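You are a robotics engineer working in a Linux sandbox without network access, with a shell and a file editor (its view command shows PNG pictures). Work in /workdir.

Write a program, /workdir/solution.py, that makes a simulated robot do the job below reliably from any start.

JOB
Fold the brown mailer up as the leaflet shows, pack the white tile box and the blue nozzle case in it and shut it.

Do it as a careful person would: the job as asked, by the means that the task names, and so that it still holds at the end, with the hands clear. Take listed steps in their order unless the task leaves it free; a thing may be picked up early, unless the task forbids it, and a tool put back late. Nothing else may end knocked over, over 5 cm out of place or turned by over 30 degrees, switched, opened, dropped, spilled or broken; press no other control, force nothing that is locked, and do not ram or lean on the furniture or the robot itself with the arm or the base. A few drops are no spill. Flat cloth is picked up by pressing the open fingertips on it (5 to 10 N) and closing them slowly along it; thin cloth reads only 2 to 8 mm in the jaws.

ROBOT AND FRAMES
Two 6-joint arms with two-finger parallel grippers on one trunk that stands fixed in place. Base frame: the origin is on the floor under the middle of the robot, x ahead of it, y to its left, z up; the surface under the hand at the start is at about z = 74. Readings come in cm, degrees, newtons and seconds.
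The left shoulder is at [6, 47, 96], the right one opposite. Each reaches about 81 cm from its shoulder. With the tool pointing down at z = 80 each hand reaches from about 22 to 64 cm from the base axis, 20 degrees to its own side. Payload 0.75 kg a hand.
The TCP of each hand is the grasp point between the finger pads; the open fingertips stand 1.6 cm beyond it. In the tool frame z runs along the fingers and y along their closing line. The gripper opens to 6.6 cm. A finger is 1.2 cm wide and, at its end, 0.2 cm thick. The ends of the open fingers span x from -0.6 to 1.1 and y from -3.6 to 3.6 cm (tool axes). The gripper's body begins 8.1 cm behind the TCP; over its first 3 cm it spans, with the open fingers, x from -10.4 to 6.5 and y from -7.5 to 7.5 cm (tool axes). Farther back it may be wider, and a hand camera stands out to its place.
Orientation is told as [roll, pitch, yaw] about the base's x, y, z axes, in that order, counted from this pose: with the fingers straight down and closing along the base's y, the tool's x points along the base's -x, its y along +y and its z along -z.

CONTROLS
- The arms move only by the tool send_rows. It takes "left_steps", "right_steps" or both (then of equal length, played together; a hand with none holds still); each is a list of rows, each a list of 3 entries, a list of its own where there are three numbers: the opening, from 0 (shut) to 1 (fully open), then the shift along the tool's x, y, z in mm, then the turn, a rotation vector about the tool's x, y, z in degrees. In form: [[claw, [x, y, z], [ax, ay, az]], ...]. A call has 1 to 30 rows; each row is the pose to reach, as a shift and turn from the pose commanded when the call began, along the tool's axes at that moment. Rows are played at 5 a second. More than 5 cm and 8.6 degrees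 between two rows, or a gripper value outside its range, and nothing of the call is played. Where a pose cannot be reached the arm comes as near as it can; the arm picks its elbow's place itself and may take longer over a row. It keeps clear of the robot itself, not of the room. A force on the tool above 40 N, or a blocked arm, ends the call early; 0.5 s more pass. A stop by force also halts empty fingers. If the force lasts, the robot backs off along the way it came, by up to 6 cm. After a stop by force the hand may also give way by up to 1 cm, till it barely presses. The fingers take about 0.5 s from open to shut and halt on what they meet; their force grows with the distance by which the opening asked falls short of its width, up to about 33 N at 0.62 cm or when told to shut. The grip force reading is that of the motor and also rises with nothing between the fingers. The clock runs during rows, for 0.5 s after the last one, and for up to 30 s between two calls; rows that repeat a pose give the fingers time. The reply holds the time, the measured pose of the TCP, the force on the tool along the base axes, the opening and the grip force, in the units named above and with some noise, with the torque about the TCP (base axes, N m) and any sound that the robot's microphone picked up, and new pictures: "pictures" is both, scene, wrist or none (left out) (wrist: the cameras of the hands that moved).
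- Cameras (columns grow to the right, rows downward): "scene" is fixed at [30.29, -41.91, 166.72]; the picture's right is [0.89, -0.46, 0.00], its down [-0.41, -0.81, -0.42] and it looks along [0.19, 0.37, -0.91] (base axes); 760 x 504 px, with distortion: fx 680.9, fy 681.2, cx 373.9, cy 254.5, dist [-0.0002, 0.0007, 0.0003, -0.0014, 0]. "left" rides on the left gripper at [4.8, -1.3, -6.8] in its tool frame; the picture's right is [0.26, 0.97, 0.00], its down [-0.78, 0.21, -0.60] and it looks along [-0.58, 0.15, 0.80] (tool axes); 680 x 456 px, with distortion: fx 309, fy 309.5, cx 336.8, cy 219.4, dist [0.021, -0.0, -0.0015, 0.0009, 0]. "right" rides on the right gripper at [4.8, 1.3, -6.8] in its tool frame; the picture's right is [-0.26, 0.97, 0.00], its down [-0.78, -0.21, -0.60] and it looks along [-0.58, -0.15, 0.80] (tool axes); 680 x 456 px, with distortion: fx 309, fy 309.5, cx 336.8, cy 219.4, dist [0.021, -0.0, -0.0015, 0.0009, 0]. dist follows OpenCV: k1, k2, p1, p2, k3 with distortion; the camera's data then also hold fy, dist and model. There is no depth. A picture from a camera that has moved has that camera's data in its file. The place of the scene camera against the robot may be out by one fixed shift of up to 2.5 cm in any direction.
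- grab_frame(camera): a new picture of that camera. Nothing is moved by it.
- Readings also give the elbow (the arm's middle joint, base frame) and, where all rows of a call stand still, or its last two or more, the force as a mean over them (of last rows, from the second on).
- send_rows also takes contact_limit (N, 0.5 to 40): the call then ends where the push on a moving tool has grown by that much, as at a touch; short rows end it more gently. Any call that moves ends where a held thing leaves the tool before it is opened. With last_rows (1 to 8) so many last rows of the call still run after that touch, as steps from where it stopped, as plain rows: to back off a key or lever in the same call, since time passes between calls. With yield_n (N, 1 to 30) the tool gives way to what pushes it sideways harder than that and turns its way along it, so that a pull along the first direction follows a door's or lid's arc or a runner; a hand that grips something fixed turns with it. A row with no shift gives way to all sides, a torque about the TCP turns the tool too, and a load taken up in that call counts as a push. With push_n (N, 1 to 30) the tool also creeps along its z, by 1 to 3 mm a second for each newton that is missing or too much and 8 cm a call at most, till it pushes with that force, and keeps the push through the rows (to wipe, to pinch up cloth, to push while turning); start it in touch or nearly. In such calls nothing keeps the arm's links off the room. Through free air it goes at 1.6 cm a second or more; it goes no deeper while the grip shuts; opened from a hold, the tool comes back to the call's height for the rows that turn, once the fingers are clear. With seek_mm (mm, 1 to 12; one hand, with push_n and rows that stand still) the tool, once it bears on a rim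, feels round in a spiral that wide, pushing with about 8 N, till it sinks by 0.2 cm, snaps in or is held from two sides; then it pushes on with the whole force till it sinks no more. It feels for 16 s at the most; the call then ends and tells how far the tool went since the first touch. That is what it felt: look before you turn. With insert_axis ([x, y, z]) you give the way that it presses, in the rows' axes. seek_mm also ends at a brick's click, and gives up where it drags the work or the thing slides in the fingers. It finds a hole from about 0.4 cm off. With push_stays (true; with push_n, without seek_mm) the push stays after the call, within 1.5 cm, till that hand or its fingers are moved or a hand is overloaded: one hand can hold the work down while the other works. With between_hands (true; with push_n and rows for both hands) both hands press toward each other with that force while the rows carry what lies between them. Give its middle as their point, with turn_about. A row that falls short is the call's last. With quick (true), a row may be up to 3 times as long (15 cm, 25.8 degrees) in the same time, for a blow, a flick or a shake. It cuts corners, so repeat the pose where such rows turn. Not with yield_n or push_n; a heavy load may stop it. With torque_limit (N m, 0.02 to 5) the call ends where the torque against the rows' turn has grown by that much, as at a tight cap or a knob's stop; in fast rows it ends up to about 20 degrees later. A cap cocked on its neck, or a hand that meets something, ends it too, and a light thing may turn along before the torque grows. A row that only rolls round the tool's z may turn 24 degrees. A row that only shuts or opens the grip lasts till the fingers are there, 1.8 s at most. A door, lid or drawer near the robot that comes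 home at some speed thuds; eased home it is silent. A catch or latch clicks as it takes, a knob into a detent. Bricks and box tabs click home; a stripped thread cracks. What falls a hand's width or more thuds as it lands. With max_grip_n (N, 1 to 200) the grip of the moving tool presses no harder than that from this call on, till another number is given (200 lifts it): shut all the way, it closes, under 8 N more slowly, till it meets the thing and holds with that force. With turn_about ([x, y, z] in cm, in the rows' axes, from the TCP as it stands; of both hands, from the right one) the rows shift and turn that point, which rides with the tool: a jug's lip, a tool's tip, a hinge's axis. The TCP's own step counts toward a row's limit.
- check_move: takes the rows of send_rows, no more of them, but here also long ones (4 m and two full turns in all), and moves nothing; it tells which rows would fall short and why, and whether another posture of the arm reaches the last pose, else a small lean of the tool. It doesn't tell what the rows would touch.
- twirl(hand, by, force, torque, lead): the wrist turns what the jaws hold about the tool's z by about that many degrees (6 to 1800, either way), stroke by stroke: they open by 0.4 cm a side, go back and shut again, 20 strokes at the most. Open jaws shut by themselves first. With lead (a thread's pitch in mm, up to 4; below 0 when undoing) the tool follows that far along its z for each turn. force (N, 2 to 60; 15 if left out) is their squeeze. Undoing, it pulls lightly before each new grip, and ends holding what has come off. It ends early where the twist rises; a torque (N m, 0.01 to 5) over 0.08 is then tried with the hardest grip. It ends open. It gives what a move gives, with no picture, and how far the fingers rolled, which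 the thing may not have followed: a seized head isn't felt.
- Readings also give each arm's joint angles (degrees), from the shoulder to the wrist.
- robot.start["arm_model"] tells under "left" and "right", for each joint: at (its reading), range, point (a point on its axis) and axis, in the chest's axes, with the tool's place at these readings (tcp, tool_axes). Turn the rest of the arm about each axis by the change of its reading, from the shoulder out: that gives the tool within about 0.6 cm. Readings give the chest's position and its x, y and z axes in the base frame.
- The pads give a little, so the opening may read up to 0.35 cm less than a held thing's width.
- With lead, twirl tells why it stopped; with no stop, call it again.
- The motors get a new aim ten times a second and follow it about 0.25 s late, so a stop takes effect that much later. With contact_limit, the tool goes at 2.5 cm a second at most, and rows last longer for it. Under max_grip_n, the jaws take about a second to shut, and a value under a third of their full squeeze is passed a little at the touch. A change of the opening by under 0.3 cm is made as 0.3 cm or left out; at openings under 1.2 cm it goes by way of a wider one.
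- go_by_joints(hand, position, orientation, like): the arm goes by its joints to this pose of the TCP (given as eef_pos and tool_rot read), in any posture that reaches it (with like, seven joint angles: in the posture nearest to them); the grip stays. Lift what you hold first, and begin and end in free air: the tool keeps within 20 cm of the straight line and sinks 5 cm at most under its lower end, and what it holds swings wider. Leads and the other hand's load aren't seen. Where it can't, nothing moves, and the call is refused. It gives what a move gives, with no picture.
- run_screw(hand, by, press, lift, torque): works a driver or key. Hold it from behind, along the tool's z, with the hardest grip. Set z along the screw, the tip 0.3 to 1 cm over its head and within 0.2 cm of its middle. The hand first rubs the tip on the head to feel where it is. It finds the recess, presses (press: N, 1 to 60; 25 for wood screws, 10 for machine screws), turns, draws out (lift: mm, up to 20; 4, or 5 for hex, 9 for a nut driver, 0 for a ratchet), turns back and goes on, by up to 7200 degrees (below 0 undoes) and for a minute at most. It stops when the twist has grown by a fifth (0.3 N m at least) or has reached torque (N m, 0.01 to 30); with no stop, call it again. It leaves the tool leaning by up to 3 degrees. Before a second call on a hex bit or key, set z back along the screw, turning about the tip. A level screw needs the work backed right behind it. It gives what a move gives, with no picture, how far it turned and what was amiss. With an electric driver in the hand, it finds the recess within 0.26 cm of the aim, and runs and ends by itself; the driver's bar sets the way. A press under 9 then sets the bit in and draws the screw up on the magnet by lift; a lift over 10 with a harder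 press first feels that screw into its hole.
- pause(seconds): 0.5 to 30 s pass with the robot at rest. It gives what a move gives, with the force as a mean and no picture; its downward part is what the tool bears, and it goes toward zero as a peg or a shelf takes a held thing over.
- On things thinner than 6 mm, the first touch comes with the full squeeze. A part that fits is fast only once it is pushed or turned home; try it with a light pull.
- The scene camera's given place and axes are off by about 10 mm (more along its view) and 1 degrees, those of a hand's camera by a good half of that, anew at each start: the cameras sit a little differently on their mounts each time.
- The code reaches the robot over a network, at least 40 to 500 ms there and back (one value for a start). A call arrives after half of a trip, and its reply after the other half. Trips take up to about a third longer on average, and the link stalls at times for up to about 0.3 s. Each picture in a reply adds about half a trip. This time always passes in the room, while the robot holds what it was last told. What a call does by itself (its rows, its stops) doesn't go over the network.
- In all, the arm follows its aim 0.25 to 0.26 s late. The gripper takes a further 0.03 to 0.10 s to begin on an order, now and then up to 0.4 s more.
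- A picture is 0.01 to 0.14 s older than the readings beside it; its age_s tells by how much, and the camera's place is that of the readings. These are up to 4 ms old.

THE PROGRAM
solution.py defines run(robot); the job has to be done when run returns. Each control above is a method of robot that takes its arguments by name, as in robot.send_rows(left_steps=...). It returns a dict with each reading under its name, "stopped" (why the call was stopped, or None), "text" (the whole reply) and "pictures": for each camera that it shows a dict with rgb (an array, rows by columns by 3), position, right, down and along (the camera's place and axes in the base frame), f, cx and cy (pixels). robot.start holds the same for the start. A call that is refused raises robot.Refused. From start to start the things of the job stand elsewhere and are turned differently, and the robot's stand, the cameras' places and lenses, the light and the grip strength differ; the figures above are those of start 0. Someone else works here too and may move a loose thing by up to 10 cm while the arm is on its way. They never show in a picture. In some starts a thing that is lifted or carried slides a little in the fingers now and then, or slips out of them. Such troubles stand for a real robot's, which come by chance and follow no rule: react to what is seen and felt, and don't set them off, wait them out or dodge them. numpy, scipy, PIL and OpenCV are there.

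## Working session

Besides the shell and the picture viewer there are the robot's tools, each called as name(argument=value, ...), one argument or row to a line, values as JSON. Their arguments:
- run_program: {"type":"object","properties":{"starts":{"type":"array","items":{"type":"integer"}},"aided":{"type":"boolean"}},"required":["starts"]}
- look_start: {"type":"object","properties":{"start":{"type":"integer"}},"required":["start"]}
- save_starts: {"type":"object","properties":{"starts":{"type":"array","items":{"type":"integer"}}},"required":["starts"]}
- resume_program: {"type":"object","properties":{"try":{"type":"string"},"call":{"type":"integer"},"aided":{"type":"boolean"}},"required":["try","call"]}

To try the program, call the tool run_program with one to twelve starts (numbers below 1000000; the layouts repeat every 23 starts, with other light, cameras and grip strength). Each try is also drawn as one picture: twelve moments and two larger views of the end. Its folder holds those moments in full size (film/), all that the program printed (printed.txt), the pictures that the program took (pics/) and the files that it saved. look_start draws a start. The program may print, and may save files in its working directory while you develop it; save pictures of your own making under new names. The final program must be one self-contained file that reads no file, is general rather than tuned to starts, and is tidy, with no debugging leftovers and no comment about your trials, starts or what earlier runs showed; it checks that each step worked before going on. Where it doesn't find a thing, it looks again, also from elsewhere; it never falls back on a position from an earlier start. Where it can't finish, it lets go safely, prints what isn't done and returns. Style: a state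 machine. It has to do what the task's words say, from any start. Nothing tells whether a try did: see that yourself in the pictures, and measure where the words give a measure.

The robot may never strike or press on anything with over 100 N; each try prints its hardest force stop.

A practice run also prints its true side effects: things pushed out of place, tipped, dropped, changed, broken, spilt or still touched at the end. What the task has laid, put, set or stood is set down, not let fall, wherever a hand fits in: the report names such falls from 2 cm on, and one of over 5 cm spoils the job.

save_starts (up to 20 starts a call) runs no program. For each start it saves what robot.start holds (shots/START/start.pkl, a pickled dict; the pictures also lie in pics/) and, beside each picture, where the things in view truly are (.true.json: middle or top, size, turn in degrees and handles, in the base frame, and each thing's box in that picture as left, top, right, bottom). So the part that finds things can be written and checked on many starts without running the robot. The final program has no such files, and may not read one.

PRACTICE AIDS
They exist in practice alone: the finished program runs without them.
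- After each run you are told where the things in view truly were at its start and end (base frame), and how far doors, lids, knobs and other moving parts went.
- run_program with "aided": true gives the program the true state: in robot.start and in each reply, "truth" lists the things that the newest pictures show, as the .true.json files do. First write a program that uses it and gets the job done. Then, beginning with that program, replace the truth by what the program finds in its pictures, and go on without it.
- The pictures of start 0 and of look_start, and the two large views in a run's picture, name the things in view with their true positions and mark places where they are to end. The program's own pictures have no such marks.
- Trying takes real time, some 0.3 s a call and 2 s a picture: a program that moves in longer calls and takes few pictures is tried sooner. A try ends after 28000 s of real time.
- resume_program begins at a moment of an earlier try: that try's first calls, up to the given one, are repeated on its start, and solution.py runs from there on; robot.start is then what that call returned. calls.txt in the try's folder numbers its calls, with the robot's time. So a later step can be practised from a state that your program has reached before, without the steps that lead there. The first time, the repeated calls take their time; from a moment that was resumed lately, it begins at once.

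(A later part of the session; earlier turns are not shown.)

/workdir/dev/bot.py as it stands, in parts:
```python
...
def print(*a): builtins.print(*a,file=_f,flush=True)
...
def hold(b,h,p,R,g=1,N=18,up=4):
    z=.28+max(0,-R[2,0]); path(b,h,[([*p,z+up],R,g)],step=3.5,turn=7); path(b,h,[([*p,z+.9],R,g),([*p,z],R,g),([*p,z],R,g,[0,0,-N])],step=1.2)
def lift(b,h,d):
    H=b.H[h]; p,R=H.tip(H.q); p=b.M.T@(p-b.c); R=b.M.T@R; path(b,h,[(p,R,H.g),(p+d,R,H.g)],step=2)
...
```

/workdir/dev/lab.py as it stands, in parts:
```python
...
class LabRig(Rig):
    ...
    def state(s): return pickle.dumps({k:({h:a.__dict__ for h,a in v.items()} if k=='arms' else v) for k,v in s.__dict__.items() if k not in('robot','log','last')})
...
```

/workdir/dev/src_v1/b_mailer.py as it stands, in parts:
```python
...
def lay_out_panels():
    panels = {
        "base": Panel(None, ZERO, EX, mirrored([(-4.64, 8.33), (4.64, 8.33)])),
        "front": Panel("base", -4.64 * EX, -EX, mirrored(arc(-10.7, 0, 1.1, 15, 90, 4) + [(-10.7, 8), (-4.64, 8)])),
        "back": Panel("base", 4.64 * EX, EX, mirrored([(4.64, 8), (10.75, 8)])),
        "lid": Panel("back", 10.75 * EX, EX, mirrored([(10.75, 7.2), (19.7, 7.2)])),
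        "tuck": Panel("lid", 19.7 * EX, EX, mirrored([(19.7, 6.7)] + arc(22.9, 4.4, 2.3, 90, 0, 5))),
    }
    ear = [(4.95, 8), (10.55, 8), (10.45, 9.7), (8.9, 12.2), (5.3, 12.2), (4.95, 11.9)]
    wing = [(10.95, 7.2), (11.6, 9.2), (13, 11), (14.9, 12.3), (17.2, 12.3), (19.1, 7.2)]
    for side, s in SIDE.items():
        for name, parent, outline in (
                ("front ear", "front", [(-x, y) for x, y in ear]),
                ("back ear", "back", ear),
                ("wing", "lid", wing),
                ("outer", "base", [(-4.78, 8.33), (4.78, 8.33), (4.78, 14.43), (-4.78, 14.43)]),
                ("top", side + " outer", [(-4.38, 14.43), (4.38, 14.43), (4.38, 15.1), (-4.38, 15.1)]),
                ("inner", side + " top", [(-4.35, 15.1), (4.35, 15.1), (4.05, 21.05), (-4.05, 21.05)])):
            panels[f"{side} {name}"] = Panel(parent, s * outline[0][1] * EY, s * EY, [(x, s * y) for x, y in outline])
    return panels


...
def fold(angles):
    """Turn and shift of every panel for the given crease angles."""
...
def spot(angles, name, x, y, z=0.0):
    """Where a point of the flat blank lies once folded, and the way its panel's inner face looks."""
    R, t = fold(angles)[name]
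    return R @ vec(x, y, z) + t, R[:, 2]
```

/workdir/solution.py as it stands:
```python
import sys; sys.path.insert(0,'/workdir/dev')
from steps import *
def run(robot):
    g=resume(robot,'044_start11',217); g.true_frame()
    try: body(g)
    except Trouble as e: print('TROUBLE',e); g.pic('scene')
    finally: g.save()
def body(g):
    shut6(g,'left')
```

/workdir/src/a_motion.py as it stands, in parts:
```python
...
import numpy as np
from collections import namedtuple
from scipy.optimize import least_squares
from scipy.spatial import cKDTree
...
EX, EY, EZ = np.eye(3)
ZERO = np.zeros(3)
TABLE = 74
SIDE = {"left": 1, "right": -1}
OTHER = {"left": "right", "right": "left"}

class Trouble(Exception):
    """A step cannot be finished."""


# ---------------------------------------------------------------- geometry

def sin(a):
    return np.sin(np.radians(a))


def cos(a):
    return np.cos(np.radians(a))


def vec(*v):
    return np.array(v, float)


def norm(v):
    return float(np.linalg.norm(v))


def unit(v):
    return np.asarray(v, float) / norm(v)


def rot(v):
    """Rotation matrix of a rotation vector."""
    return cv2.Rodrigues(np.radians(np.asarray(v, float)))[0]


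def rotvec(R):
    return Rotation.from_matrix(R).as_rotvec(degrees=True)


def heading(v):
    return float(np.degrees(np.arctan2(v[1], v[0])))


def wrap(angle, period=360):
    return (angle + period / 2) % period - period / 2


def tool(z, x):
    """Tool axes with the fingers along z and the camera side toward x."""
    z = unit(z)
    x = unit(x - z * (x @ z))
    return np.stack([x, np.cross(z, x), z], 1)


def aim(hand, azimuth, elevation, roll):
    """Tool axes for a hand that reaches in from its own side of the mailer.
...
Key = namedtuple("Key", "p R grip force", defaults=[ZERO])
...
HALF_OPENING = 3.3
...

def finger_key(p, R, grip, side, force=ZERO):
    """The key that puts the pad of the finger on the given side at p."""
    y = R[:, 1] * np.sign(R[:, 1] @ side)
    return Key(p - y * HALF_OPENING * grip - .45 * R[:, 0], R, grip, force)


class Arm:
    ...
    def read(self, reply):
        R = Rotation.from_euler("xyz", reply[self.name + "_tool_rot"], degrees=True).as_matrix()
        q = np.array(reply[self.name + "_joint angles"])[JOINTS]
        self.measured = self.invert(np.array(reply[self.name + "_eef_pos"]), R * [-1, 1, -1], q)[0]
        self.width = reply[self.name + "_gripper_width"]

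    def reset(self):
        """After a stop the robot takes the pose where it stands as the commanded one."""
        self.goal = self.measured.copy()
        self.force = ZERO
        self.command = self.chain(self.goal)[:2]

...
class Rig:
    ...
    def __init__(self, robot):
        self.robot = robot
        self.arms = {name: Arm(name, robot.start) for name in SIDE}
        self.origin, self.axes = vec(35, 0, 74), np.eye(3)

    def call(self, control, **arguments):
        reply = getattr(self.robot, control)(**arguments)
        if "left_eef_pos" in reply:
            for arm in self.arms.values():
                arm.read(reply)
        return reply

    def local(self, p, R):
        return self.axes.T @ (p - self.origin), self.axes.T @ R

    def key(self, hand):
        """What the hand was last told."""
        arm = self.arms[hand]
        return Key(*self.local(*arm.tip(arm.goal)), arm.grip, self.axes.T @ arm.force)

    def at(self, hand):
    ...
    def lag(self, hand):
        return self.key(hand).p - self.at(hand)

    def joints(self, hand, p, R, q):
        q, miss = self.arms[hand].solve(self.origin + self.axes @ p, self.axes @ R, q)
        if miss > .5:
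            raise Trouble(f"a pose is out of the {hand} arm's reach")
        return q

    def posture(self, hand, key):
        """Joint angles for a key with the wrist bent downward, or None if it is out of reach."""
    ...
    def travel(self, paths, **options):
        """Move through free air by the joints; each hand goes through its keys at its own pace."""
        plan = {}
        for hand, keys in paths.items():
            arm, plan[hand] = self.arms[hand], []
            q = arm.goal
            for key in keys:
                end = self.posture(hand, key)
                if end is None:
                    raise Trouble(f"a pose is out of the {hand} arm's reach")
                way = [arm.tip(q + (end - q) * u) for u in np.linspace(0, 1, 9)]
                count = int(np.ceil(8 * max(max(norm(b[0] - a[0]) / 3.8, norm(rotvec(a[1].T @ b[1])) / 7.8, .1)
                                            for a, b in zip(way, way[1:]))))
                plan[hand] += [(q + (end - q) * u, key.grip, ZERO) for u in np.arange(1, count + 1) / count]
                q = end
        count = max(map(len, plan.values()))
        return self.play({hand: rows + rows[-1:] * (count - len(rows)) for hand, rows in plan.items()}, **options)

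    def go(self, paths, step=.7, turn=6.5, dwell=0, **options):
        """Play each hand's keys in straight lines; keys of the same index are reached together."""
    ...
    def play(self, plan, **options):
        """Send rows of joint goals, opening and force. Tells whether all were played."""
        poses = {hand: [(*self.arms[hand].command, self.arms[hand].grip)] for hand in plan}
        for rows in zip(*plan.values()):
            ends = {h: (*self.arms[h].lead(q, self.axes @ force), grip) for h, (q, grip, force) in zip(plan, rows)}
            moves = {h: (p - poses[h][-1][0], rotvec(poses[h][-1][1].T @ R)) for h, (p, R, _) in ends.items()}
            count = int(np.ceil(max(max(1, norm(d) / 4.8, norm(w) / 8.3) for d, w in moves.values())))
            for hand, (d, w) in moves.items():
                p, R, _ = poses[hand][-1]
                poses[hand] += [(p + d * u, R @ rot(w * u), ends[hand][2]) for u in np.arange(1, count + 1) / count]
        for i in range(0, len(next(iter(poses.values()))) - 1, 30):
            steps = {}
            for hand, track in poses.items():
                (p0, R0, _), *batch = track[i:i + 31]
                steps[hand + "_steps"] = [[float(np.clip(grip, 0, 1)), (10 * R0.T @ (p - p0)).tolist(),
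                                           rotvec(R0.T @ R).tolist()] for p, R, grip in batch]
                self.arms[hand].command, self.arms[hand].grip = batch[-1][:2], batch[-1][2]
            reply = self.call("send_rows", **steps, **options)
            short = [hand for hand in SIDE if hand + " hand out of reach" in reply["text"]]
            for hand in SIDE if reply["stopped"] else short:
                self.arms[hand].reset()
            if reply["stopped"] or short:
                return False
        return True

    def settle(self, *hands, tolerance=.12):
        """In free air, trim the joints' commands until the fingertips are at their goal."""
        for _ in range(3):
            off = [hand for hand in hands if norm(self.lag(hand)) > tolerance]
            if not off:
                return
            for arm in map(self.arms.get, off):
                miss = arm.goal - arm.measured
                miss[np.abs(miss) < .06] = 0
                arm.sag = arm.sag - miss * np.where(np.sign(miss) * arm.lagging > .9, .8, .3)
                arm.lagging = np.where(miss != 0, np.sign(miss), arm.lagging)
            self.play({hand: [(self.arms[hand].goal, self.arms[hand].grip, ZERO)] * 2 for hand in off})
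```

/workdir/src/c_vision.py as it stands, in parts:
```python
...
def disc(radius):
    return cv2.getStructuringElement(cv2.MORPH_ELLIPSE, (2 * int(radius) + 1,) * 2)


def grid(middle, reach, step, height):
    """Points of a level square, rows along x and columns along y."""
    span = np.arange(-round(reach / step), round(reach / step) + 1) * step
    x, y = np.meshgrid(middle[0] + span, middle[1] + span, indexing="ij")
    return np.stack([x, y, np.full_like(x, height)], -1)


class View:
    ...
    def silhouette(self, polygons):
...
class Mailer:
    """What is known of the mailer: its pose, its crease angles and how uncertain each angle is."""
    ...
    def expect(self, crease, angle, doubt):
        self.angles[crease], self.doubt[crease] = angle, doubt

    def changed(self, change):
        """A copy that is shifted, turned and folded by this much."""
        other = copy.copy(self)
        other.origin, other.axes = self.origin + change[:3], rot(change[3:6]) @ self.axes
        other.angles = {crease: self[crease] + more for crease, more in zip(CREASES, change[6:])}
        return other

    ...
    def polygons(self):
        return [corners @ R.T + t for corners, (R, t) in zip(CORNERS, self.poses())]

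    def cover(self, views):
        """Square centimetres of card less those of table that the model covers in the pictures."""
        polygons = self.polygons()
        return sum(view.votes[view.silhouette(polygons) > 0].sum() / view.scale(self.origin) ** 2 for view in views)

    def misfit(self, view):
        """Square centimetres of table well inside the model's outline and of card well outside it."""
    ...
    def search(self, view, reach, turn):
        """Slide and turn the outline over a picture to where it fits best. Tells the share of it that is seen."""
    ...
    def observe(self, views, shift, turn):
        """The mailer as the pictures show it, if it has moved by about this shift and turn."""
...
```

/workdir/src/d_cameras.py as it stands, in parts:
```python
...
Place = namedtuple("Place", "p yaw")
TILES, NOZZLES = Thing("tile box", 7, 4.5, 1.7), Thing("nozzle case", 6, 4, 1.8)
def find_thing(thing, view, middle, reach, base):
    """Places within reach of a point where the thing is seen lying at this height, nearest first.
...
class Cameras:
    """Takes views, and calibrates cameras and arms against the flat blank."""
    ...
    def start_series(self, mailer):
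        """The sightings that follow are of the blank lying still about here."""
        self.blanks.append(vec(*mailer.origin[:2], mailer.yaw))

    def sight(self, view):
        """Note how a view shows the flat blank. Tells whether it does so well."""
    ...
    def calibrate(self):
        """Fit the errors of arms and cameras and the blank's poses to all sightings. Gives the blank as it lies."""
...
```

```bash
cd /workdir; python3 - <<'E'
p='src/a_motion.py'; s=open(p).read()
s=s.replace('''        """Send rows of joint goals, opening and force. Tells whether all were played."""''','''        """Send rows of joint goals, opening and force."""''')
s=s.replace('''            if reply["stopped"] or short:
                return False
        return True
''','''            if reply["stopped"] or short:
                raise Trouble(f"a move was cut short ({reply['stopped'] or 'out of reach'})")
''')
s=s.replace("        return self.play({","        self.play({")
s=s.replace('''        self.origin, self.axes = vec(35, 0, 74), np.eye(3)
''','''        self.origin, self.axes = vec(35, 0, TABLE), np.eye(3)
        self.clicks = 0
''')
s=s.replace('''                arm.read(reply)
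        return reply
''','''                arm.read(reply)
        self.clicks += "heard: click" in reply["text"]
        return reply
''')
s=s.replace('''    def key(self, hand):
        """What the hand was last told."""
        arm = self.arms[hand]
        return Key(*self.local(*arm.tip(arm.goal)), arm.grip, self.axes.T @ arm.force)
''','''    def from_base(self, key):
        """A key that is given in the robot's base frame."""
        return Key(*self.local(key.p, key.R), key.grip, self.axes.T @ key.force)

    def key(self, hand):
        """What the hand was last told."""
        arm = self.arms[hand]
        return self.from_base(Key(*arm.tip(arm.goal), arm.grip, arm.force))
''')
s=s.replace('''def finger_key(p, R, grip, side, force=ZERO):
    """The key that puts the pad of the finger on the given side at p."""
    y = R[:, 1] * np.sign(R[:, 1] @ side)
    return Key(p - y * HALF_OPENING * grip - .45 * R[:, 0], R, grip, force)
''','''def pad_key(p, R, grip=0, force=ZERO):
    """The key that has p midway between the ends of the pads."""
    return Key(p - .45 * R[:, 0], R, grip, force)


def finger_key(p, R, grip, side, force=ZERO):
    """The key that puts the pad of the finger on the given side at p."""
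    return pad_key(p - R[:, 1] * np.sign(R[:, 1] @ side) * HALF_OPENING * grip, R, grip, force)


def shifted(key, by):
    return key._replace(p=key.p + by)
''')
s=s.replace('''class Trouble(Exception):
    """A step cannot be finished."""
''','''class Trouble(Exception):
    """A step cannot be finished."""


def require(condition, complaint):
    if not condition:
        raise Trouble(complaint)
''')
s=s.replace('''        if miss > .5:
            raise Trouble(f"a pose is out of the {hand} arm's reach")
''','''        require(miss < .5, f"a pose is out of the {hand} arm's reach")
''').replace('''                if end is None:
                    raise Trouble(f"a pose is out of the {hand} arm's reach")
''','''                require(end is not None, f"a pose is out of the {hand} arm's reach")
''')
s=s.replace('''    def settle(self''','''    def lift(self, hand, by):
        """Take the load off a hand and move it straight away."""
        key = self.key(hand)._replace(force=ZERO)
        self.go({hand: [key, shifted(key, by)]}, step=2)

    def settle(self''')
s=s.replace("from collections import namedtuple\n","from collections import Counter, namedtuple\nfrom enum import Enum\n")
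open(p,'w').write(s)
E
cat > src/e_bench.py <<'E'


# -------------------------------------------------------------------- keys
# Where a hand has to be to work on a panel, in the mailer's frame.

def leaning(angle, R):
    """Tool axes with the wrist swung toward the lid."""
    return rot(angle * EY) @ R


def wall_key(hand, angle=90, grip=0, press=0, height=3.7, tilt=0, y=4.8):
    """The fingers astride the front wall; a tilt raises the far side of the mailer."""
    s = SIDE[hand]
    edge, tilted = 8.33 * s * EY, rot(-s * tilt * EX)
    p = vec(-4.64, y * s, CARD / 2) + rot((angle - 90) * EY) @ (height * EZ)
    return Key(edge + tilted @ (p - edge), tilted @ leaning(max(angle, 83) - 90, aim(hand, 0, 70, 180)), grip, -press * EZ)


def wing_pose(hand, back, lid, wing):
    return fold({"back": back, "lid": lid, hand + " wing": wing})[hand + " wing"]


def wing_key(hand, back, slope, wing, grip, force=ZERO, x=14.5, y=9):
    """The fingers astride a wing, from its tip. Slope is the lid's angle to the table."""
    R, t = wing_pose(hand, back, slope - back, wing)
    return Key(R @ vec(x, SIDE[hand] * y, CARD / 2) + t, tool(-SIDE[hand] * R[:, 1], -R[:, 0]), grip, force)


def flap_key(hand, outer, top, inner, elevation, grip, along, gap=.1):
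    """The upper finger against the outside of an inner side wall."""
    s = SIDE[hand]
    angles = {hand + " outer": outer, hand + " top": top, hand + " inner": inner}
    p = spot(angles, hand + " inner", 0, s * (15.1 + along), -gap)[0]
    return finger_key(p, aim(hand, 0, elevation, -90), grip, vec(0, -s * sin(elevation), cos(elevation)))


def tuck_key(hand, lid, tuck, grip=0, force=ZERO, y=5.2):
    """The fingers astride the tuck flap, from its end."""
    R, t = fold({"back": 90, "lid": lid, "tuck": tuck})["tuck"]
    return pad_key(R @ vec(22.6, SIDE[hand] * y, CARD / 2) + t, tool(-SIDE[hand] * R[:, 1], R[:, 0]), grip, force)


def backstop_key(hand, gap=0, rise=0, push=0):
    """Two open fingers behind the back wall."""
    R = aim(hand, 0, 56, -90)
    R = rot(21 * R[:, 1] * np.sign(R[1, 1])) @ R
    return Key(vec(4.8 + gap, .6 * SIDE[hand], 4 + rise) - R[:, 0], R, .8, -push * EX)


def guide_key(hand, lid, tuck, lean, grip, gap=0, force=ZERO):
    """The open hand over the lid's edge with its front finger on the tuck flap."""
    p = spot({"back": 90, "lid": lid, "tuck": tuck}, "tuck", 23.9, .8 * SIDE[hand], -gap)[0]
    return finger_key(p + .2 * EZ, leaning(-lean, aim(hand, 0, 66, 180)), grip, -EX, force)


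def guide_force(lid, tuck):
    """The force on the tuck flap that balances the springs of both creases."""
    tuck_moment, lid_moment = (.25 * m for m in (min(tuck - 48, .415 * tuck + 7), .415 * lid + 7))
    across = max(0, tuck_moment / 4.2)
    along = (across * (4.2 + 8.95 * cos(tuck)) - lid_moment) / (8.95 * sin(tuck))
    a = lid + tuck
    return (across * vec(-cos(a), 0, -sin(a)) + along * vec(sin(a), 0, -cos(a))) * [.5, 1, .7]


def lid_key(hand, lid, lean, grip, press):
    """The open hand over the lid's edge with its rear finger on the lid."""
    p = spot({"back": 90, "lid": lid}, "lid", 14.85, .8 * SIDE[hand])[0]
    return finger_key(p + .2 * EZ, leaning(-lean, aim(hand, 0, 66, 180)), grip, EX, -press * EZ)


def thing_key(hand, place, height, grip):
    """The fingers astride a thing, in the base frame."""
    yaw = wrap(place.yaw + 40 * SIDE[hand], 180) - 40 * SIDE[hand]
    return pad_key(place.p + height * EZ, rot(yaw * EZ) @ leaning(-10, tool(-EZ, -EX)), grip)


# ------------------------------------------------------------------- bench

GRASP_HEIGHT = .4
# Where the hands wait, by turns, while the table is searched.
LOOKOUTS = ((28, 32), (44, 32), (34, 16))


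class Bench(Rig):
    """Keeps track of the mailer and the things, and has the skills that several steps share."""

    def __init__(self, robot):
        super().__init__(robot)
        self.cameras = Cameras(self)
        self.mailer = None
        self.places = {}
        self.workplace = None
        self.holder = None
        self.grip_frame = None

    # Looking

    def adopt(self, mailer):
        self.mailer, self.origin, self.axes = mailer, mailer.origin, mailer.axes

    def look(self, *hands, shift=.6, turn=3):
        """Update the mailer from the scene camera and these hands' cameras. Tells how far it has moved."""
        views = [self.cameras.view(camera) for camera in ("scene", *hands)]
        known, creep = self.mailer, 3
        known.doubt = {crease: np.hypot(doubt, creep) if doubt > .1 else doubt for crease, doubt in known.doubt.items()}
        seen = known.observe(views, shift, turn)
        if max(map(seen.misfit, views)) > 6:
            moved = copy.copy(known)
            moved.search(views[0], 14, 30)
            moved.doubt = {crease: max(doubt, 12) if doubt > .1 else doubt for crease, doubt in known.doubt.items()}
            seen = max(seen, moved.observe(views, 1, 4), key=lambda mailer: mailer.cover(views))
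        require(seen.misfit(views[0]) < 40, "the mailer does not look as it should")
        seen.doubt = {crease: np.clip(doubt, 1, 8) if known.doubt[crease] > .1 else .01 for crease, doubt in seen.doubt.items()}
        self.adopt(seen)
        return norm(seen.origin - known.origin) + abs(wrap(seen.yaw - known.yaw)) / 6

    def vantage(self, hand):
        """The key from which a hand sees the mailer from the side."""
        return self.cameras.key(hand, aim(hand, 40, 52, -90), vec(3, 2 * SIDE[hand], 4), 29)

    def inspect(self, *hands):
        self.travel({hand: [self.vantage(hand)] for hand in hands})
        return self.look(*hands)

    def stand_back(self, x, y):
        self.travel({hand: [self.from_base(Key(vec(x, y * s, TABLE + 26), aim(hand, 0, 78, -90), 1))]
                     for hand, s in SIDE.items()})

    # Holding the mailer

    def pinch(self, hand, key, force=30):
        """Shut the fingers at a key, and make sure that there is card between them."""
        self.go({hand: [key]}, dwell=2, max_grip_n=force)
        require(self.arms[hand].width > .1, "the fingers missed the card")

    def press_base(self, hand, x, y, R):
        """Hold the mailer down with the shut fingertips."""
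        tip = vec(x, y, CARD + max(0, -R[2, 0]))
        self.go({hand: [Key(tip + 3 * EZ, R, 0)]}, step=3.5)
        self.go({hand: [Key(tip + .9 * EZ, R, 0), Key(tip, R, 0), Key(tip, R, 0, -17 * EZ)]}, step=1.2)

    def braced(self, hand, keys):
        """Paths for both hands, with the other one bearing what this one pushes sideways."""
        still = self.key(OTHER[hand])
        return {hand: keys, OTHER[hand]: [still._replace(force=vec(*-.9 * key.force[:2], still.force[2])) for key in keys]}

    def held(self, *arguments, **options):
        """A wall key for the hand that holds the mailer, which goes by where it took hold."""
        key, (origin, axes) = wall_key(self.holder, *arguments, **options), self.grip_frame
        return self.from_base(key._replace(p=origin + axes @ key.p, R=axes @ key.R))

    def pinch_wall(self, hand, angle):
        self.pinch(hand, wall_key(hand, angle), 25)
        self.go({hand: [wall_key(hand, angle, press=4), wall_key(hand, press=10)]})
        self.mailer.expect("front", 90, 1)
        self.leave_wall()
        self.holder, self.grip_frame = hand, (self.origin, self.axes)

    def take_wall(self, hand):
        """Hold the mailer by its front wall with this hand alone, and slide it back if it has strayed."""
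        if self.holder != hand:
            for _ in range(3):
                angle = np.clip(self.mailer["front"], 60, 90)
                self.travel({hand: [wall_key(hand, angle, .5, height=9.5)]})
                if self.look() < 1:
                    break
            self.go({hand: [wall_key(hand, angle, .5, height=8), wall_key(hand, angle, .5), wall_key(hand, angle, .2)]}, step=1.5)
            self.pinch_wall(hand, angle)
        if self.strayed() > 2:
            origin, axes = self.grip_frame
            turn = self.workplace.axes @ self.axes.T
            self.go({hand: [self.held(press=1)]})
            self.grip_frame = self.workplace.origin + turn @ (origin - self.origin), turn @ axes
            self.go({hand: [self.held(press=1), self.held(press=10)]}, turn=3)
            self.adopt(self.mailer.changed(np.r_[self.workplace.origin - self.origin, rotvec(turn), np.zeros(len(CREASES))]))
            self.look()

    def leave_wall(self, angle=90):
        if self.holder:
            hand = self.holder
            self.go({hand: [self.held(angle), self.held(angle, .4)]}, dwell=2)
            self.go({hand: [self.held(angle, .4, height=8.5), self.held(angle, .4, height=10, y=10)]}, step=2)
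            self.holder = None

    def strayed(self):
        return norm(self.origin - self.workplace.origin) + abs(wrap(self.mailer.yaw - self.workplace.yaw)) / 4

    def withdraw(self, hand):
        """Let go of whatever a hand holds and draw it out the way its fingers point."""
        self.arms[hand].reset()
        key = self.key(hand)._replace(grip=min(1, (self.arms[hand].width + 1) / 6.6))
        back = -key.R[:, 2] * np.clip(20 - key.p[2], 0, 6)
        self.go({hand: [key]}, dwell=2)
        self.go({hand: [shifted(key, back), shifted(key, back + max(0, 12 - (key.p + back)[2]) * EZ)]}, step=1.5)

    # Handling the things

    def spot_thing(self, thing, cameras, middle, reach, base=TABLE):
        for camera in cameras:
            for place in find_thing(thing, self.cameras.view(camera), middle, reach, base):
                if 15 < place.p[0] < 72:
                    return place
        return None

    def find(self, thing):
        """Search the table for a thing, with the hands here and there."""
        for lookout in LOOKOUTS:
            self.stand_back(*lookout)
            self.places[thing] = self.spot_thing(thing, ("scene", *SIDE), vec(42, 0, TABLE), 62)
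            if self.places[thing]:
                return
        raise Trouble(f"the {thing.name} is not to be seen")

    def reaches(self, hand, place):
        return all(self.posture(hand, self.from_base(thing_key(hand, place, height, 1))) is not None for height in (0, 12))

    def pull_nearer(self, hand, thing):
        """Slide a thing that lies too far off toward the shoulder, with the fingertips on top of it."""
        top = self.places[thing].p + thing.height * EZ
        away = (top - self.arms[hand].shoulder) * [1, 1, 0]
        for lean in (22, 32, 42):
            key = self.from_base(pad_key(top, rot(heading(away) * EZ) @ leaning(-lean, tool(-EZ, -EX))))
            if self.posture(hand, shifted(key, 6 * EZ)) is not None:
                break
        self.travel({hand: [shifted(key, 6 * EZ)]})
        pull = -self.axes.T @ unit(away)
        pressed = key._replace(force=-4 * EZ + pull)
        self.go({hand: [shifted(key, 1.5 * EZ), key, pressed, shifted(pressed, pull * max(3, norm(away) - 56))]})
        self.lift(hand, 6 * EZ)

    def pick(self, thing):
        """Take a thing by its long sides, looking again on the way down. Gives the hand that holds it."""
        for _ in range(5):
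            if not self.places.get(thing):
                self.find(thing)
            place = self.places[thing]
            hand = "left" if place.p[1] > self.workplace.origin[1] else "right"
            if not self.reaches(hand, place):
                self.pull_nearer(hand, thing)
                self.places[thing] = None
                continue
            self.travel({hand: [self.from_base(thing_key(hand, place, 12, 1))]})
            for height in (6, 3.5, GRASP_HEIGHT):
                seen = self.places[thing] = self.spot_thing(thing, (hand, "scene"), place.p, 14)
                if not seen or norm(seen.p - place.p) > (3 if height > 5 else 1) or not self.reaches(hand, seen):
                    self.lift(hand, max(0, 12 - self.key(hand).p[2]) * EZ)
                    break
                place = Place(seen.p, seen.yaw)
                key = self.from_base(thing_key(hand, place, height, 1))
                self.go({hand: [shifted(key, 2.5 * EZ), key]}, step=1.2 if height < 1 else 2)
                if height == 3.5:
                    self.settle(hand)
            else:
                self.places[thing] = None
                require(self.at(hand)[2] < 1.2, f"a finger came down on the {thing.name}")
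                self.go({hand: [key._replace(grip=0)]}, dwell=2, max_grip_n=12)
                self.check_grip(hand, thing)
                return hand
        raise Trouble(f"the {thing.name} could not be picked up")

    def check_grip(self, hand, thing):
        require(abs(self.arms[hand].width - thing.width) < .6, f"the {thing.name} is not in the hand")

    def set_down(self, hand, thing, key):
        """Lower a thing that hangs over its place, allowing for how it sits in the fingers."""
        self.check_grip(hand, thing)
        p, R = self.arms[hand].tip(self.arms[hand].measured)
        between = p + .45 * R[:, 0]
        seen = self.spot_thing(thing, (hand,), between, 3, between[2] - GRASP_HEIGHT)
        if seen:
            key = shifted(key, self.axes.T @ (between - seen.p) * [1, 1, 0])
        self.go({hand: [key._replace(p=vec(*key.p[:2], self.key(hand).p[2]))]})
        self.settle(hand)
        self.go({hand: [shifted(key, 1.5 * EZ)]}, step=1.5)
        self.go({hand: [key]}, step=.5, dwell=1)
        opened = key._replace(grip=(thing.width + .7) / 6.6)
        self.go({hand: [opened]}, dwell=2)
        self.go({hand: [shifted(opened, 11 * EZ)]}, step=2)
        self.places[thing] = self.spot_thing(thing, (hand, "scene"), self.origin + self.axes @ key.p, 8)
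        require(self.places[thing], f"the {thing.name} is not where it was put")
E
cat > src/f_job.py <<'E'


# --------------------------------------------------------------------- job

class State(Enum):
    """The steps of the job in their order; each says what it is to achieve."""
    SURVEY = "find the mailer and the things"
    CLEAR = "make room for the folding"
    CENTRE = "slide the blank between the hands"
    CALIBRATE = "measure the hands against the blank"
    FRONT = "fold the front wall up"
    BACK = "fold the back wall up"
    RIGHT_EARS = "fold the right ears in"
    LEFT_EARS = "fold the left ears in"
    LEFT_SIDE = "fold and lock the left side wall"
    SQUARE = "set the back wall upright"
    RIGHT_SIDE = "fold and lock the right side wall"
    PACK_TILES = "pack the tile box"
    PACK_NOZZLES = "pack the nozzle case"
    RIGHT_WING = "bend the lid's right wing"
    LEFT_WING = "bend the lid's left wing"
    TUCK = "bend the tuck flap"
    SHUT = "shut the lid"
    DONE = "leave the hands clear"


ATTEMPTS = 4
# The pose of the mailer that suits both arms best, and the room that the hands need low over the table around it.
BEST_X = 35.3
HANDS_ROOM = ((-14, 8, 30), (8, 26, 20))
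# Azimuth, elevation and roll of the hand for the calibration pictures.
FIRST_VIEWS = ((0, 80, -90), (30, 55, -90), (0, 55, -140), (0, 35, 180), (0, 70, 180), (0, 85, 0))
SECOND_VIEWS = ((0, 85, -40), (0, 50, -90), (45, 50, -90), (40, 50, -150), (0, 20, 180), (0, 55, 150), (0, 70, 180))
# Places on the blank where a fingertip can drag it.
DRAG_POINTS = [(x, y * s) for x, y in ((0, 5), (0, 11.5), (0, 18), (7.7, 5.5), (15, 4), (22, 2)) for s in (1, -1)]


class Job(Bench):
    """The state machine. A step raises Trouble where it has not worked, and is then tried anew."""

    def __init__(self, robot):
        super().__init__(robot)
        self.state = State.SURVEY
        self.failures = Counter()
        self.clearance = None

    def steps(self):
        """What each state does. A step may give the state to go to; else the next one follows."""
        return {
            State.SURVEY: self.survey,
            State.CLEAR: self.make_room,
            State.CENTRE: self.centre,
            State.CALIBRATE: self.refine_calibration,
            State.FRONT: lambda: self.raise_front("right"),
            State.BACK: lambda: self.raise_back("left"),
            State.RIGHT_EARS: lambda: self.fold_ears("right"),
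            State.LEFT_EARS: lambda: self.fold_ears("left"),
            State.LEFT_SIDE: lambda: self.fold_side("left"),
            State.SQUARE: lambda: self.square_back("left"),
            State.RIGHT_SIDE: lambda: self.fold_side("right"),
            State.PACK_TILES: lambda: self.pack(TILES, 2.5),
            State.PACK_NOZZLES: lambda: self.pack(NOZZLES, -2.9),
            State.RIGHT_WING: lambda: self.fold_wing("right"),
            State.LEFT_WING: lambda: self.fold_wing("left"),
            State.TUCK: lambda: self.fold_tuck("left"),
            State.SHUT: lambda: self.shut("left"),
        }

    def run(self):
        order, steps = list(State), self.steps()
        while self.state is not State.DONE:
            try:
                self.state = steps[self.state]() or order[order.index(self.state) + 1]
            except (Trouble, self.robot.Refused) as trouble:
                print(f"Could not {self.state.value}: {trouble}.")
                self.failures[self.state] += 1
                self.let_go()
                if self.failures[self.state] >= ATTEMPTS:
                    break
        with suppress(Trouble, self.robot.Refused):
            self.stand_back(*LOOKOUTS[0])
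        if self.state is State.DONE:
            print("The mailer is folded, packed and shut.")
        else:
            print("Not done: " + "; ".join(state.value for state in order[order.index(self.state):-1]) + ".")

    def let_go(self):
        """Free both hands, the holding one last, and see how the mailer has been left."""
        for hand in sorted(SIDE, key=lambda hand: hand == self.holder):
            with suppress(Trouble, self.robot.Refused):
                self.withdraw(hand)
        self.holder = None
        if self.workplace:
            doubts = self.mailer.doubt
            doubts.update({crease: max(doubt, 15) for crease, doubt in doubts.items() if doubt > .1})
            with suppress(Trouble, self.robot.Refused):
                self.inspect(*SIDE)

    # Getting ready

    def survey(self):
        for lookout in LOOKOUTS:
            self.stand_back(*lookout)
            blank, scenes = Mailer(vec(36, 0, TABLE), 0), [self.cameras.view("scene")]
            if blank.search(scenes[0], 40, 180) > .4:
                break
        else:
            raise Trouble("the mailer is not to be seen")
        self.cameras.start_series(blank)
        self.cameras.sight(scenes[0])
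        for hand, s in SIDE.items():
            middle = blank.origin + 4 * blank.axes[:, 0]
            target = vec(np.clip(middle[0], 38, 42), s * np.clip(s * middle[1] + 5, -10, 22), TABLE)
            for angles in FIRST_VIEWS:
                key = self.from_base(self.cameras.key(hand, aim(hand, *angles), target, 26))
                if self.posture(hand, key) is not None:
                    self.travel({hand: [key]})
                    self.cameras.sight(self.cameras.view(hand))
            scenes.append(self.cameras.view("scene"))
            self.stand_back(*LOOKOUTS[hand == "right"])
        self.adopt(self.cameras.calibrate())
        scenes.append(self.cameras.view("scene"))
        for view in scenes:
            view.position, view.axes = scenes[-1].position, scenes[-1].axes
            for thing in (TILES, NOZZLES):
                found = [place for place in find_thing(thing, view, vec(42, 0, TABLE), 62, TABLE) if place.p[0] < 72]
                self.places[thing] = found[0] if found else self.places.get(thing)
        for thing in (TILES, NOZZLES):
            if not self.places[thing]:
                self.find(thing)
        self.clearance = TableMap(scenes, self.mailer, self.places.values())
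        self.workplace = self.choose_workplace()

    def choose_workplace(self):
        """The pose near the best one in which the blank lies on bare table."""
        outline = POINTS[POINTS[:, 0] > -5][::5]

        def cost(blank):
            overhang = np.maximum(0, 2 - self.clearance(outline @ blank.axes.T + blank.origin)).mean()
            return 150 * overhang + 2 * (blank.origin[0] - BEST_X) + abs(blank.origin[1]) + abs(blank.yaw) / 2

        return min((Mailer(vec(BEST_X + x, y, TABLE), yaw) for x in (0, 1, 2) for y in range(-6, 7, 2)
                    for yaw in range(-9, 10, 3)), key=cost)

    def on_the_way(self, share):
        """The blank after this share of its way to the workplace."""
        goal = self.workplace
        return Mailer(self.origin + share * (goal.origin - self.origin),
                      self.mailer.yaw + share * wrap(goal.yaw - self.mailer.yaw))

    def room_around(self, points):
        """How far points lie from where the blank will slide and the hands will work."""
        swept = np.vstack([POINTS[::3] @ blank.axes.T + blank.origin for blank in map(self.on_the_way, np.linspace(0, 1, 11))])
        x, y, _ = ((points - self.workplace.origin) @ self.workplace.axes).T
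        return np.min([cKDTree(swept).query(points)[0]]
                      + [np.max([near - x, x - far, np.abs(y) - side], 0) for near, far, side in HANDS_ROOM], 0)

    def make_room(self):
        for thing, other in ((TILES, NOZZLES), (NOZZLES, TILES)):
            if not self.places[thing]:
                self.find(thing)
            if self.room_around(self.places[thing].p[None])[0] > 5:
                continue
            hand = self.pick(thing)
            key, start = self.key(hand), self.origin + self.axes @ self.key(hand).p
            yaw = heading(-self.axes @ key.R[:, 0])
            spots = grid(vec(42, SIDE[hand] * 30), 30, 2, TABLE).reshape(-1, 3)
            room = np.minimum(self.room_around(spots) - 6, self.clearance(spots) - 5.5)
            if self.places[other]:
                room = np.minimum(room, np.linalg.norm(spots - self.places[other].p, axis=1) - 12)
            merit = 8 * np.minimum(room, 0) + np.minimum(room, 2) - np.linalg.norm(spots - start, axis=1) / 4
            place = next(Place(p, yaw) for p in spots[np.argsort(-merit)] if p[0] > 28 and self.reaches(hand, Place(p, yaw)))
            goal = self.from_base(thing_key(hand, place, GRASP_HEIGHT, 0))
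            self.go({hand: [shifted(key, 2 * EZ), shifted(goal, 2 * EZ)]}, step=1.5)
            self.set_down(hand, thing, goal)
            self.stand_back(*LOOKOUTS[0])

    def plan_drag(self):
        """Where on the blank each hand presses, and what share of the way they can take it."""
        for share in (1, .6, .3):
            ends = [self.mailer, self.on_the_way(share)]
            usable = {hand: [point for point in DRAG_POINTS if all(
                (blank.origin + blank.axes @ vec(*point, 0))[0] > 27
                and self.posture(hand, self.drag_key(hand, blank, point, 3)) is not None for blank in ends)] for hand in SIDE}

            def merit(pair):
                left, right = vec(*pair[0], 0), vec(*pair[1], 0)
                apart = min((blank.axes @ (left - right))[1] for blank in ends)
                return min(apart, 22) - .3 * norm((left + right) / 2 - 2 * EX) if apart > 12 else -np.inf

            pairs = [(left, right) for left in usable["left"] for right in usable["right"]]
            if pairs and max(map(merit, pairs)) > -np.inf:
                return dict(zip(SIDE, max(pairs, key=merit))), share
        raise Trouble("the hands cannot both reach the blank")

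    def drag_key(self, hand, blank, point, height=0, force=ZERO):
        p = blank.origin + blank.axes @ vec(*point, CARD + height)
        return self.from_base(Key(p, aim(hand, 0, 68, 180), 0, force))

    def centre(self):
        for _ in range(6):
            self.look(shift=1)
            if self.strayed() < .9:
                return None
            if any(self.room_around(place.p[None])[0] < 3.5 for place in self.places.values() if place):
                self.failures[State.CLEAR] += 1
                if self.failures[State.CLEAR] < ATTEMPTS:
                    return State.CLEAR
            points, share = self.plan_drag()
            self.travel({hand: [self.drag_key(hand, self.mailer, points[hand], 5)] for hand in SIDE})
            if self.look() > 1:
                continue
            self.go({hand: [self.drag_key(hand, self.mailer, points[hand], *down) for down in ((1,), (0,), (0, -6 * EZ))]
                     for hand in SIDE}, step=1.2)
            way, paths = [self.on_the_way(u) for u in np.linspace(0, share, 5)], {}
            for hand, point in points.items():
                paths[hand] = [self.drag_key(hand, b, point, 0, -6 * EZ + 2 * unit(
                    b.origin - a.origin + (b.axes - a.axes) @ vec(*point, 0))) for a, b in zip(way, way[1:])]
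            self.go(paths, dwell=1)
            self.go({hand: [self.drag_key(hand, way[-1], points[hand], height) for height in (0, 5)] for hand in SIDE}, step=2)
            self.adopt(way[-1])
        raise Trouble("the blank does not stay where it is put")

    def refine_calibration(self):
        self.cameras.start_series(self.mailer)
        for angles in SECOND_VIEWS:
            self.travel({hand: [self.cameras.key(hand, aim(hand, *angles), vec(3, 11 * s, 0), 23)] for hand, s in SIDE.items()})
            for hand in SIDE:
                self.cameras.sight(self.cameras.view(hand))
        self.travel({hand: [self.vantage(hand)] for hand in SIDE})
        for camera in ("scene", *SIDE):
            self.cameras.sight(self.cameras.view(camera))
        self.adopt(self.cameras.calibrate())

    # Front and back wall

    def raise_front(self, hand):
        """One hand holds the base down. The other lifts the wall's edge by friction, then gets under it."""
        other, s = OTHER[hand], SIDE[hand]
        pressing, prying = aim(other, 0, 65, 180), leaning(-10, aim(hand, 0, 70, 180))
        over_edge = Key(vec(-7.5, 8 * s, 4 + 6 * sin(self.mailer["front"])), prying, 1)
        self.travel({other: [Key(vec(.8, -.5 * s, 4), pressing, 0)], hand: [shifted(over_edge, EZ)]})
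        if self.look() > 1:
            raise Trouble("the blank has been moved")
        if self.strayed() > 2.5 and self.mailer["front"] < 4:
            return State.CENTRE
        self.press_base(other, .8, -.5 * s, pressing)
        for _ in range(4):
            if self.mailer["front"] > 4:
                break
            self.pry(hand, prying, 0, 30)
            self.mailer.expect("front", 8, 6)
            self.look(hand)
        require(self.mailer["front"] > 4, "its edge stays on the table")
        self.pry(hand, prying, self.mailer["front"], 85)
        self.mailer.expect("front", 40, 25)
        self.go(self.braced(hand, [wall_key(hand, 86, .3, height=4.2), wall_key(hand, 88, .2)]), step=.4)
        self.pinch_wall(hand, 88)
        self.lift(other, vec(0, -5 * s, 7))
        return None

    def pry(self, hand, R, start, end):
        """Swing the front wall up with one pad pressed against its edge."""
        hinge, length = vec(-4.64, 4.8 * SIDE[hand], 0), 6.06
        beyond = min(1.3, 1.3 * length * sin(start))

        def outward(angle):
            return vec(-cos(angle), 0, sin(angle))

        def force(angle):
            return -np.interp(angle, (15, 60), (7, 3.2)) * outward(angle) + min(2.5, (angle - start) / 4) * outward(angle + 90)

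        def key(angle, gap=0, rise=0, push=ZERO, grip=1):
            at = finger_key(hinge + length * outward(angle) + beyond * R[:, 2] + vec(-gap, 0, rise), R, grip, -EX, push)
            return shifted(at, max(0, finger_key(rise * EZ, R, grip, -EX).p[2] - at.p[2]) * EZ)

        down, sunk = (-2 * EZ, -.15) if start < 10 else (ZERO, 0)
        angles = start + np.degrees(np.r_[np.arange(0, 1.1, .15), np.arange(1.3, 9, .3)] / length)
        angles = angles[angles <= max(end, start)]
        self.go({hand: [key(start, .8, 2.5), key(start, .6, .8)]}, step=2)
        self.go(self.braced(hand, [key(start, .55, rise) for rise in (.4, .1, sunk)]
                            + [key(start, gap, sunk, down) for gap in (.4, .2, 0)]
                            + [key(start, 0, sunk, down + share * force(start)) for share in (.25, .5, .75, 1, 1)]
                            + [key(a, push=force(a), grip=np.interp(a, (50, 85), (1, .5))) for a in angles]))
        if end < 80:
            last = angles[-1]
            self.go(self.braced(hand, [key(last, push=force(last) / 2), key(last), key(last, .5), key(last, 1.2)]))

    def wing_state(self, hand):
        return self.mailer["back"], self.mailer["back"] + self.mailer["lid"], self.mailer[hand + " wing"]

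    def take_wing(self, hand, back, slope, wing):
        """Pinch a wing that stands off the table, tilting it to this angle. Tells where on it the fingers are."""
        def key(grip, y=9):
            return wing_key(hand, *self.wing_state(hand), grip, y=y)._replace(R=wing_key(hand, back, slope, wing, 0).R)

        self.travel({hand: [shifted(key(.6, 15), 2 * EZ)]})
        self.go({hand: [key(.6, 13.5), key(.6), key(.2)]}, step=1.5)
        self.pinch(hand, wing_key(hand, back, slope, wing, 0))
        return self.grip_on_wing(hand, back, slope, wing)

    def grip_on_wing(self, hand, back, slope, wing):
        R, t = wing_pose(hand, back, slope - back, wing)
        x, y, _ = R.T @ (self.at(hand) - t)
        return {"x": x, "y": abs(y)}

    def raise_back(self, hand):
        """Draw the back wall well past upright by a wing of the lid, so that it stays up."""
        other, s = OTHER[hand], SIDE[hand]
        pressing, flat = leaning(-10, aim(other, 0, 68, 180)), self.mailer["back"] < 12
        if flat:
            under = [finger_key(vec(15, s * y, z), wing_key(hand, 0, 0, 42, 0).R, .5, -EZ)
                     for y, z in ((14.5, 5), (14, .7), (10.3, .7))]
            self.take_wall(other)
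            self.travel({hand: under[:2]})
            self.slip_under(hand, under[2], 10)
            self.go({other: [self.held(100, press=6), self.held(130, press=6)]}, dwell=1)
            self.go({other: [self.held(90, press=4), self.held(72), self.held(72, .35)]}, dwell=1)
            self.go({other: [self.held(72, .35, height=8), Key(vec(-3, 0, 8), pressing, 0)]}, step=2)
            self.holder = None
            self.mailer.expect("front", 68, 4)
            self.mailer.expect(hand + " wing", 8, 4)
            self.mailer.expect("back", 2, 2)
            self.mailer.expect("lid", 0, 2)
            self.look()
        else:
            self.travel({other: [Key(vec(-2, 0, 10), pressing, 0)]})
        self.press_base(other, -1.8, 1.5 * s, pressing)
        start = self.mailer["back"]
        if flat:
            self.go({hand: [wing_key(hand, 3, 3, 38, .4, x=13.8, y=8.2)]})
            self.pinch(hand, wing_key(hand, 3, 3, 38, 0, x=13.8, y=8.2), 33)
            grip = self.grip_on_wing(hand, 1, 3, 38)
        else:
            grip = self.take_wing(hand, *self.wing_state(hand)[:2], 34)

        def path(back):
            along, across = vec(cos(back), 0, sin(back)), vec(-sin(back), 0, cos(back))
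            force = -np.interp(back, (6, 30), (0, 2.5)) * along + np.interp(back, (3, 15, 40, 65), (0, 2, 2.5, 3.8)) * across
            slope = np.interp(back, (0, 25, 45, 70, 135), (0, 24, 34, 36, 42))
            return wing_key(hand, back, slope, np.interp(back, (6, 45, 122), (38, 30, 26)), 0, force, **grip)

        for crease, angle, doubt in (("back", 45, 20), ("lid", -30, 15), (hand + " wing", 17, 5)):
            self.mailer.expect(crease, angle, doubt)
        self.follow(hand, path, [angle for angle in (18, 35, 50, 65, 82, 99, 115, 130) if angle > start + 5])
        rest = wing_key(hand, 72, 30, 25, 0, **grip)
        self.go(self.braced(hand, [wing_key(hand, 100, 38, 25, 0, -2 * EZ, **grip), rest, rest._replace(grip=.4)]), step=1)
        self.go({hand: [wing_key(hand, 72, 30, 25, .4, x=13.8, y=14)]}, step=2)
        self.lift(other, 8 * EZ)
        self.mailer.expect("back", 64, 12)
        self.mailer.expect("lid", -44, 8)
        self.inspect(*SIDE)
        require(self.mailer["back"] > 45, "it has sprung back")

    def slip_under(self, hand, key, tilt):
        """The holding hand tips the mailer, so that the other can get a finger under its far side."""
        self.go({self.holder: [self.held(), self.held(tilt=tilt)]}, turn=3)
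        self.go({hand: [key]})
        self.go({self.holder: [self.held(), self.held(88, press=13)]}, turn=3)

    def follow(self, hand, path, marks):
        """Go along a path from mark to mark, pushing the harder the more the hand trails."""
        push = 0
        for mark in marks:
            key, ahead = path(mark), unit(path(mark + .5).p - path(mark - .5).p)
            for _ in range(3):
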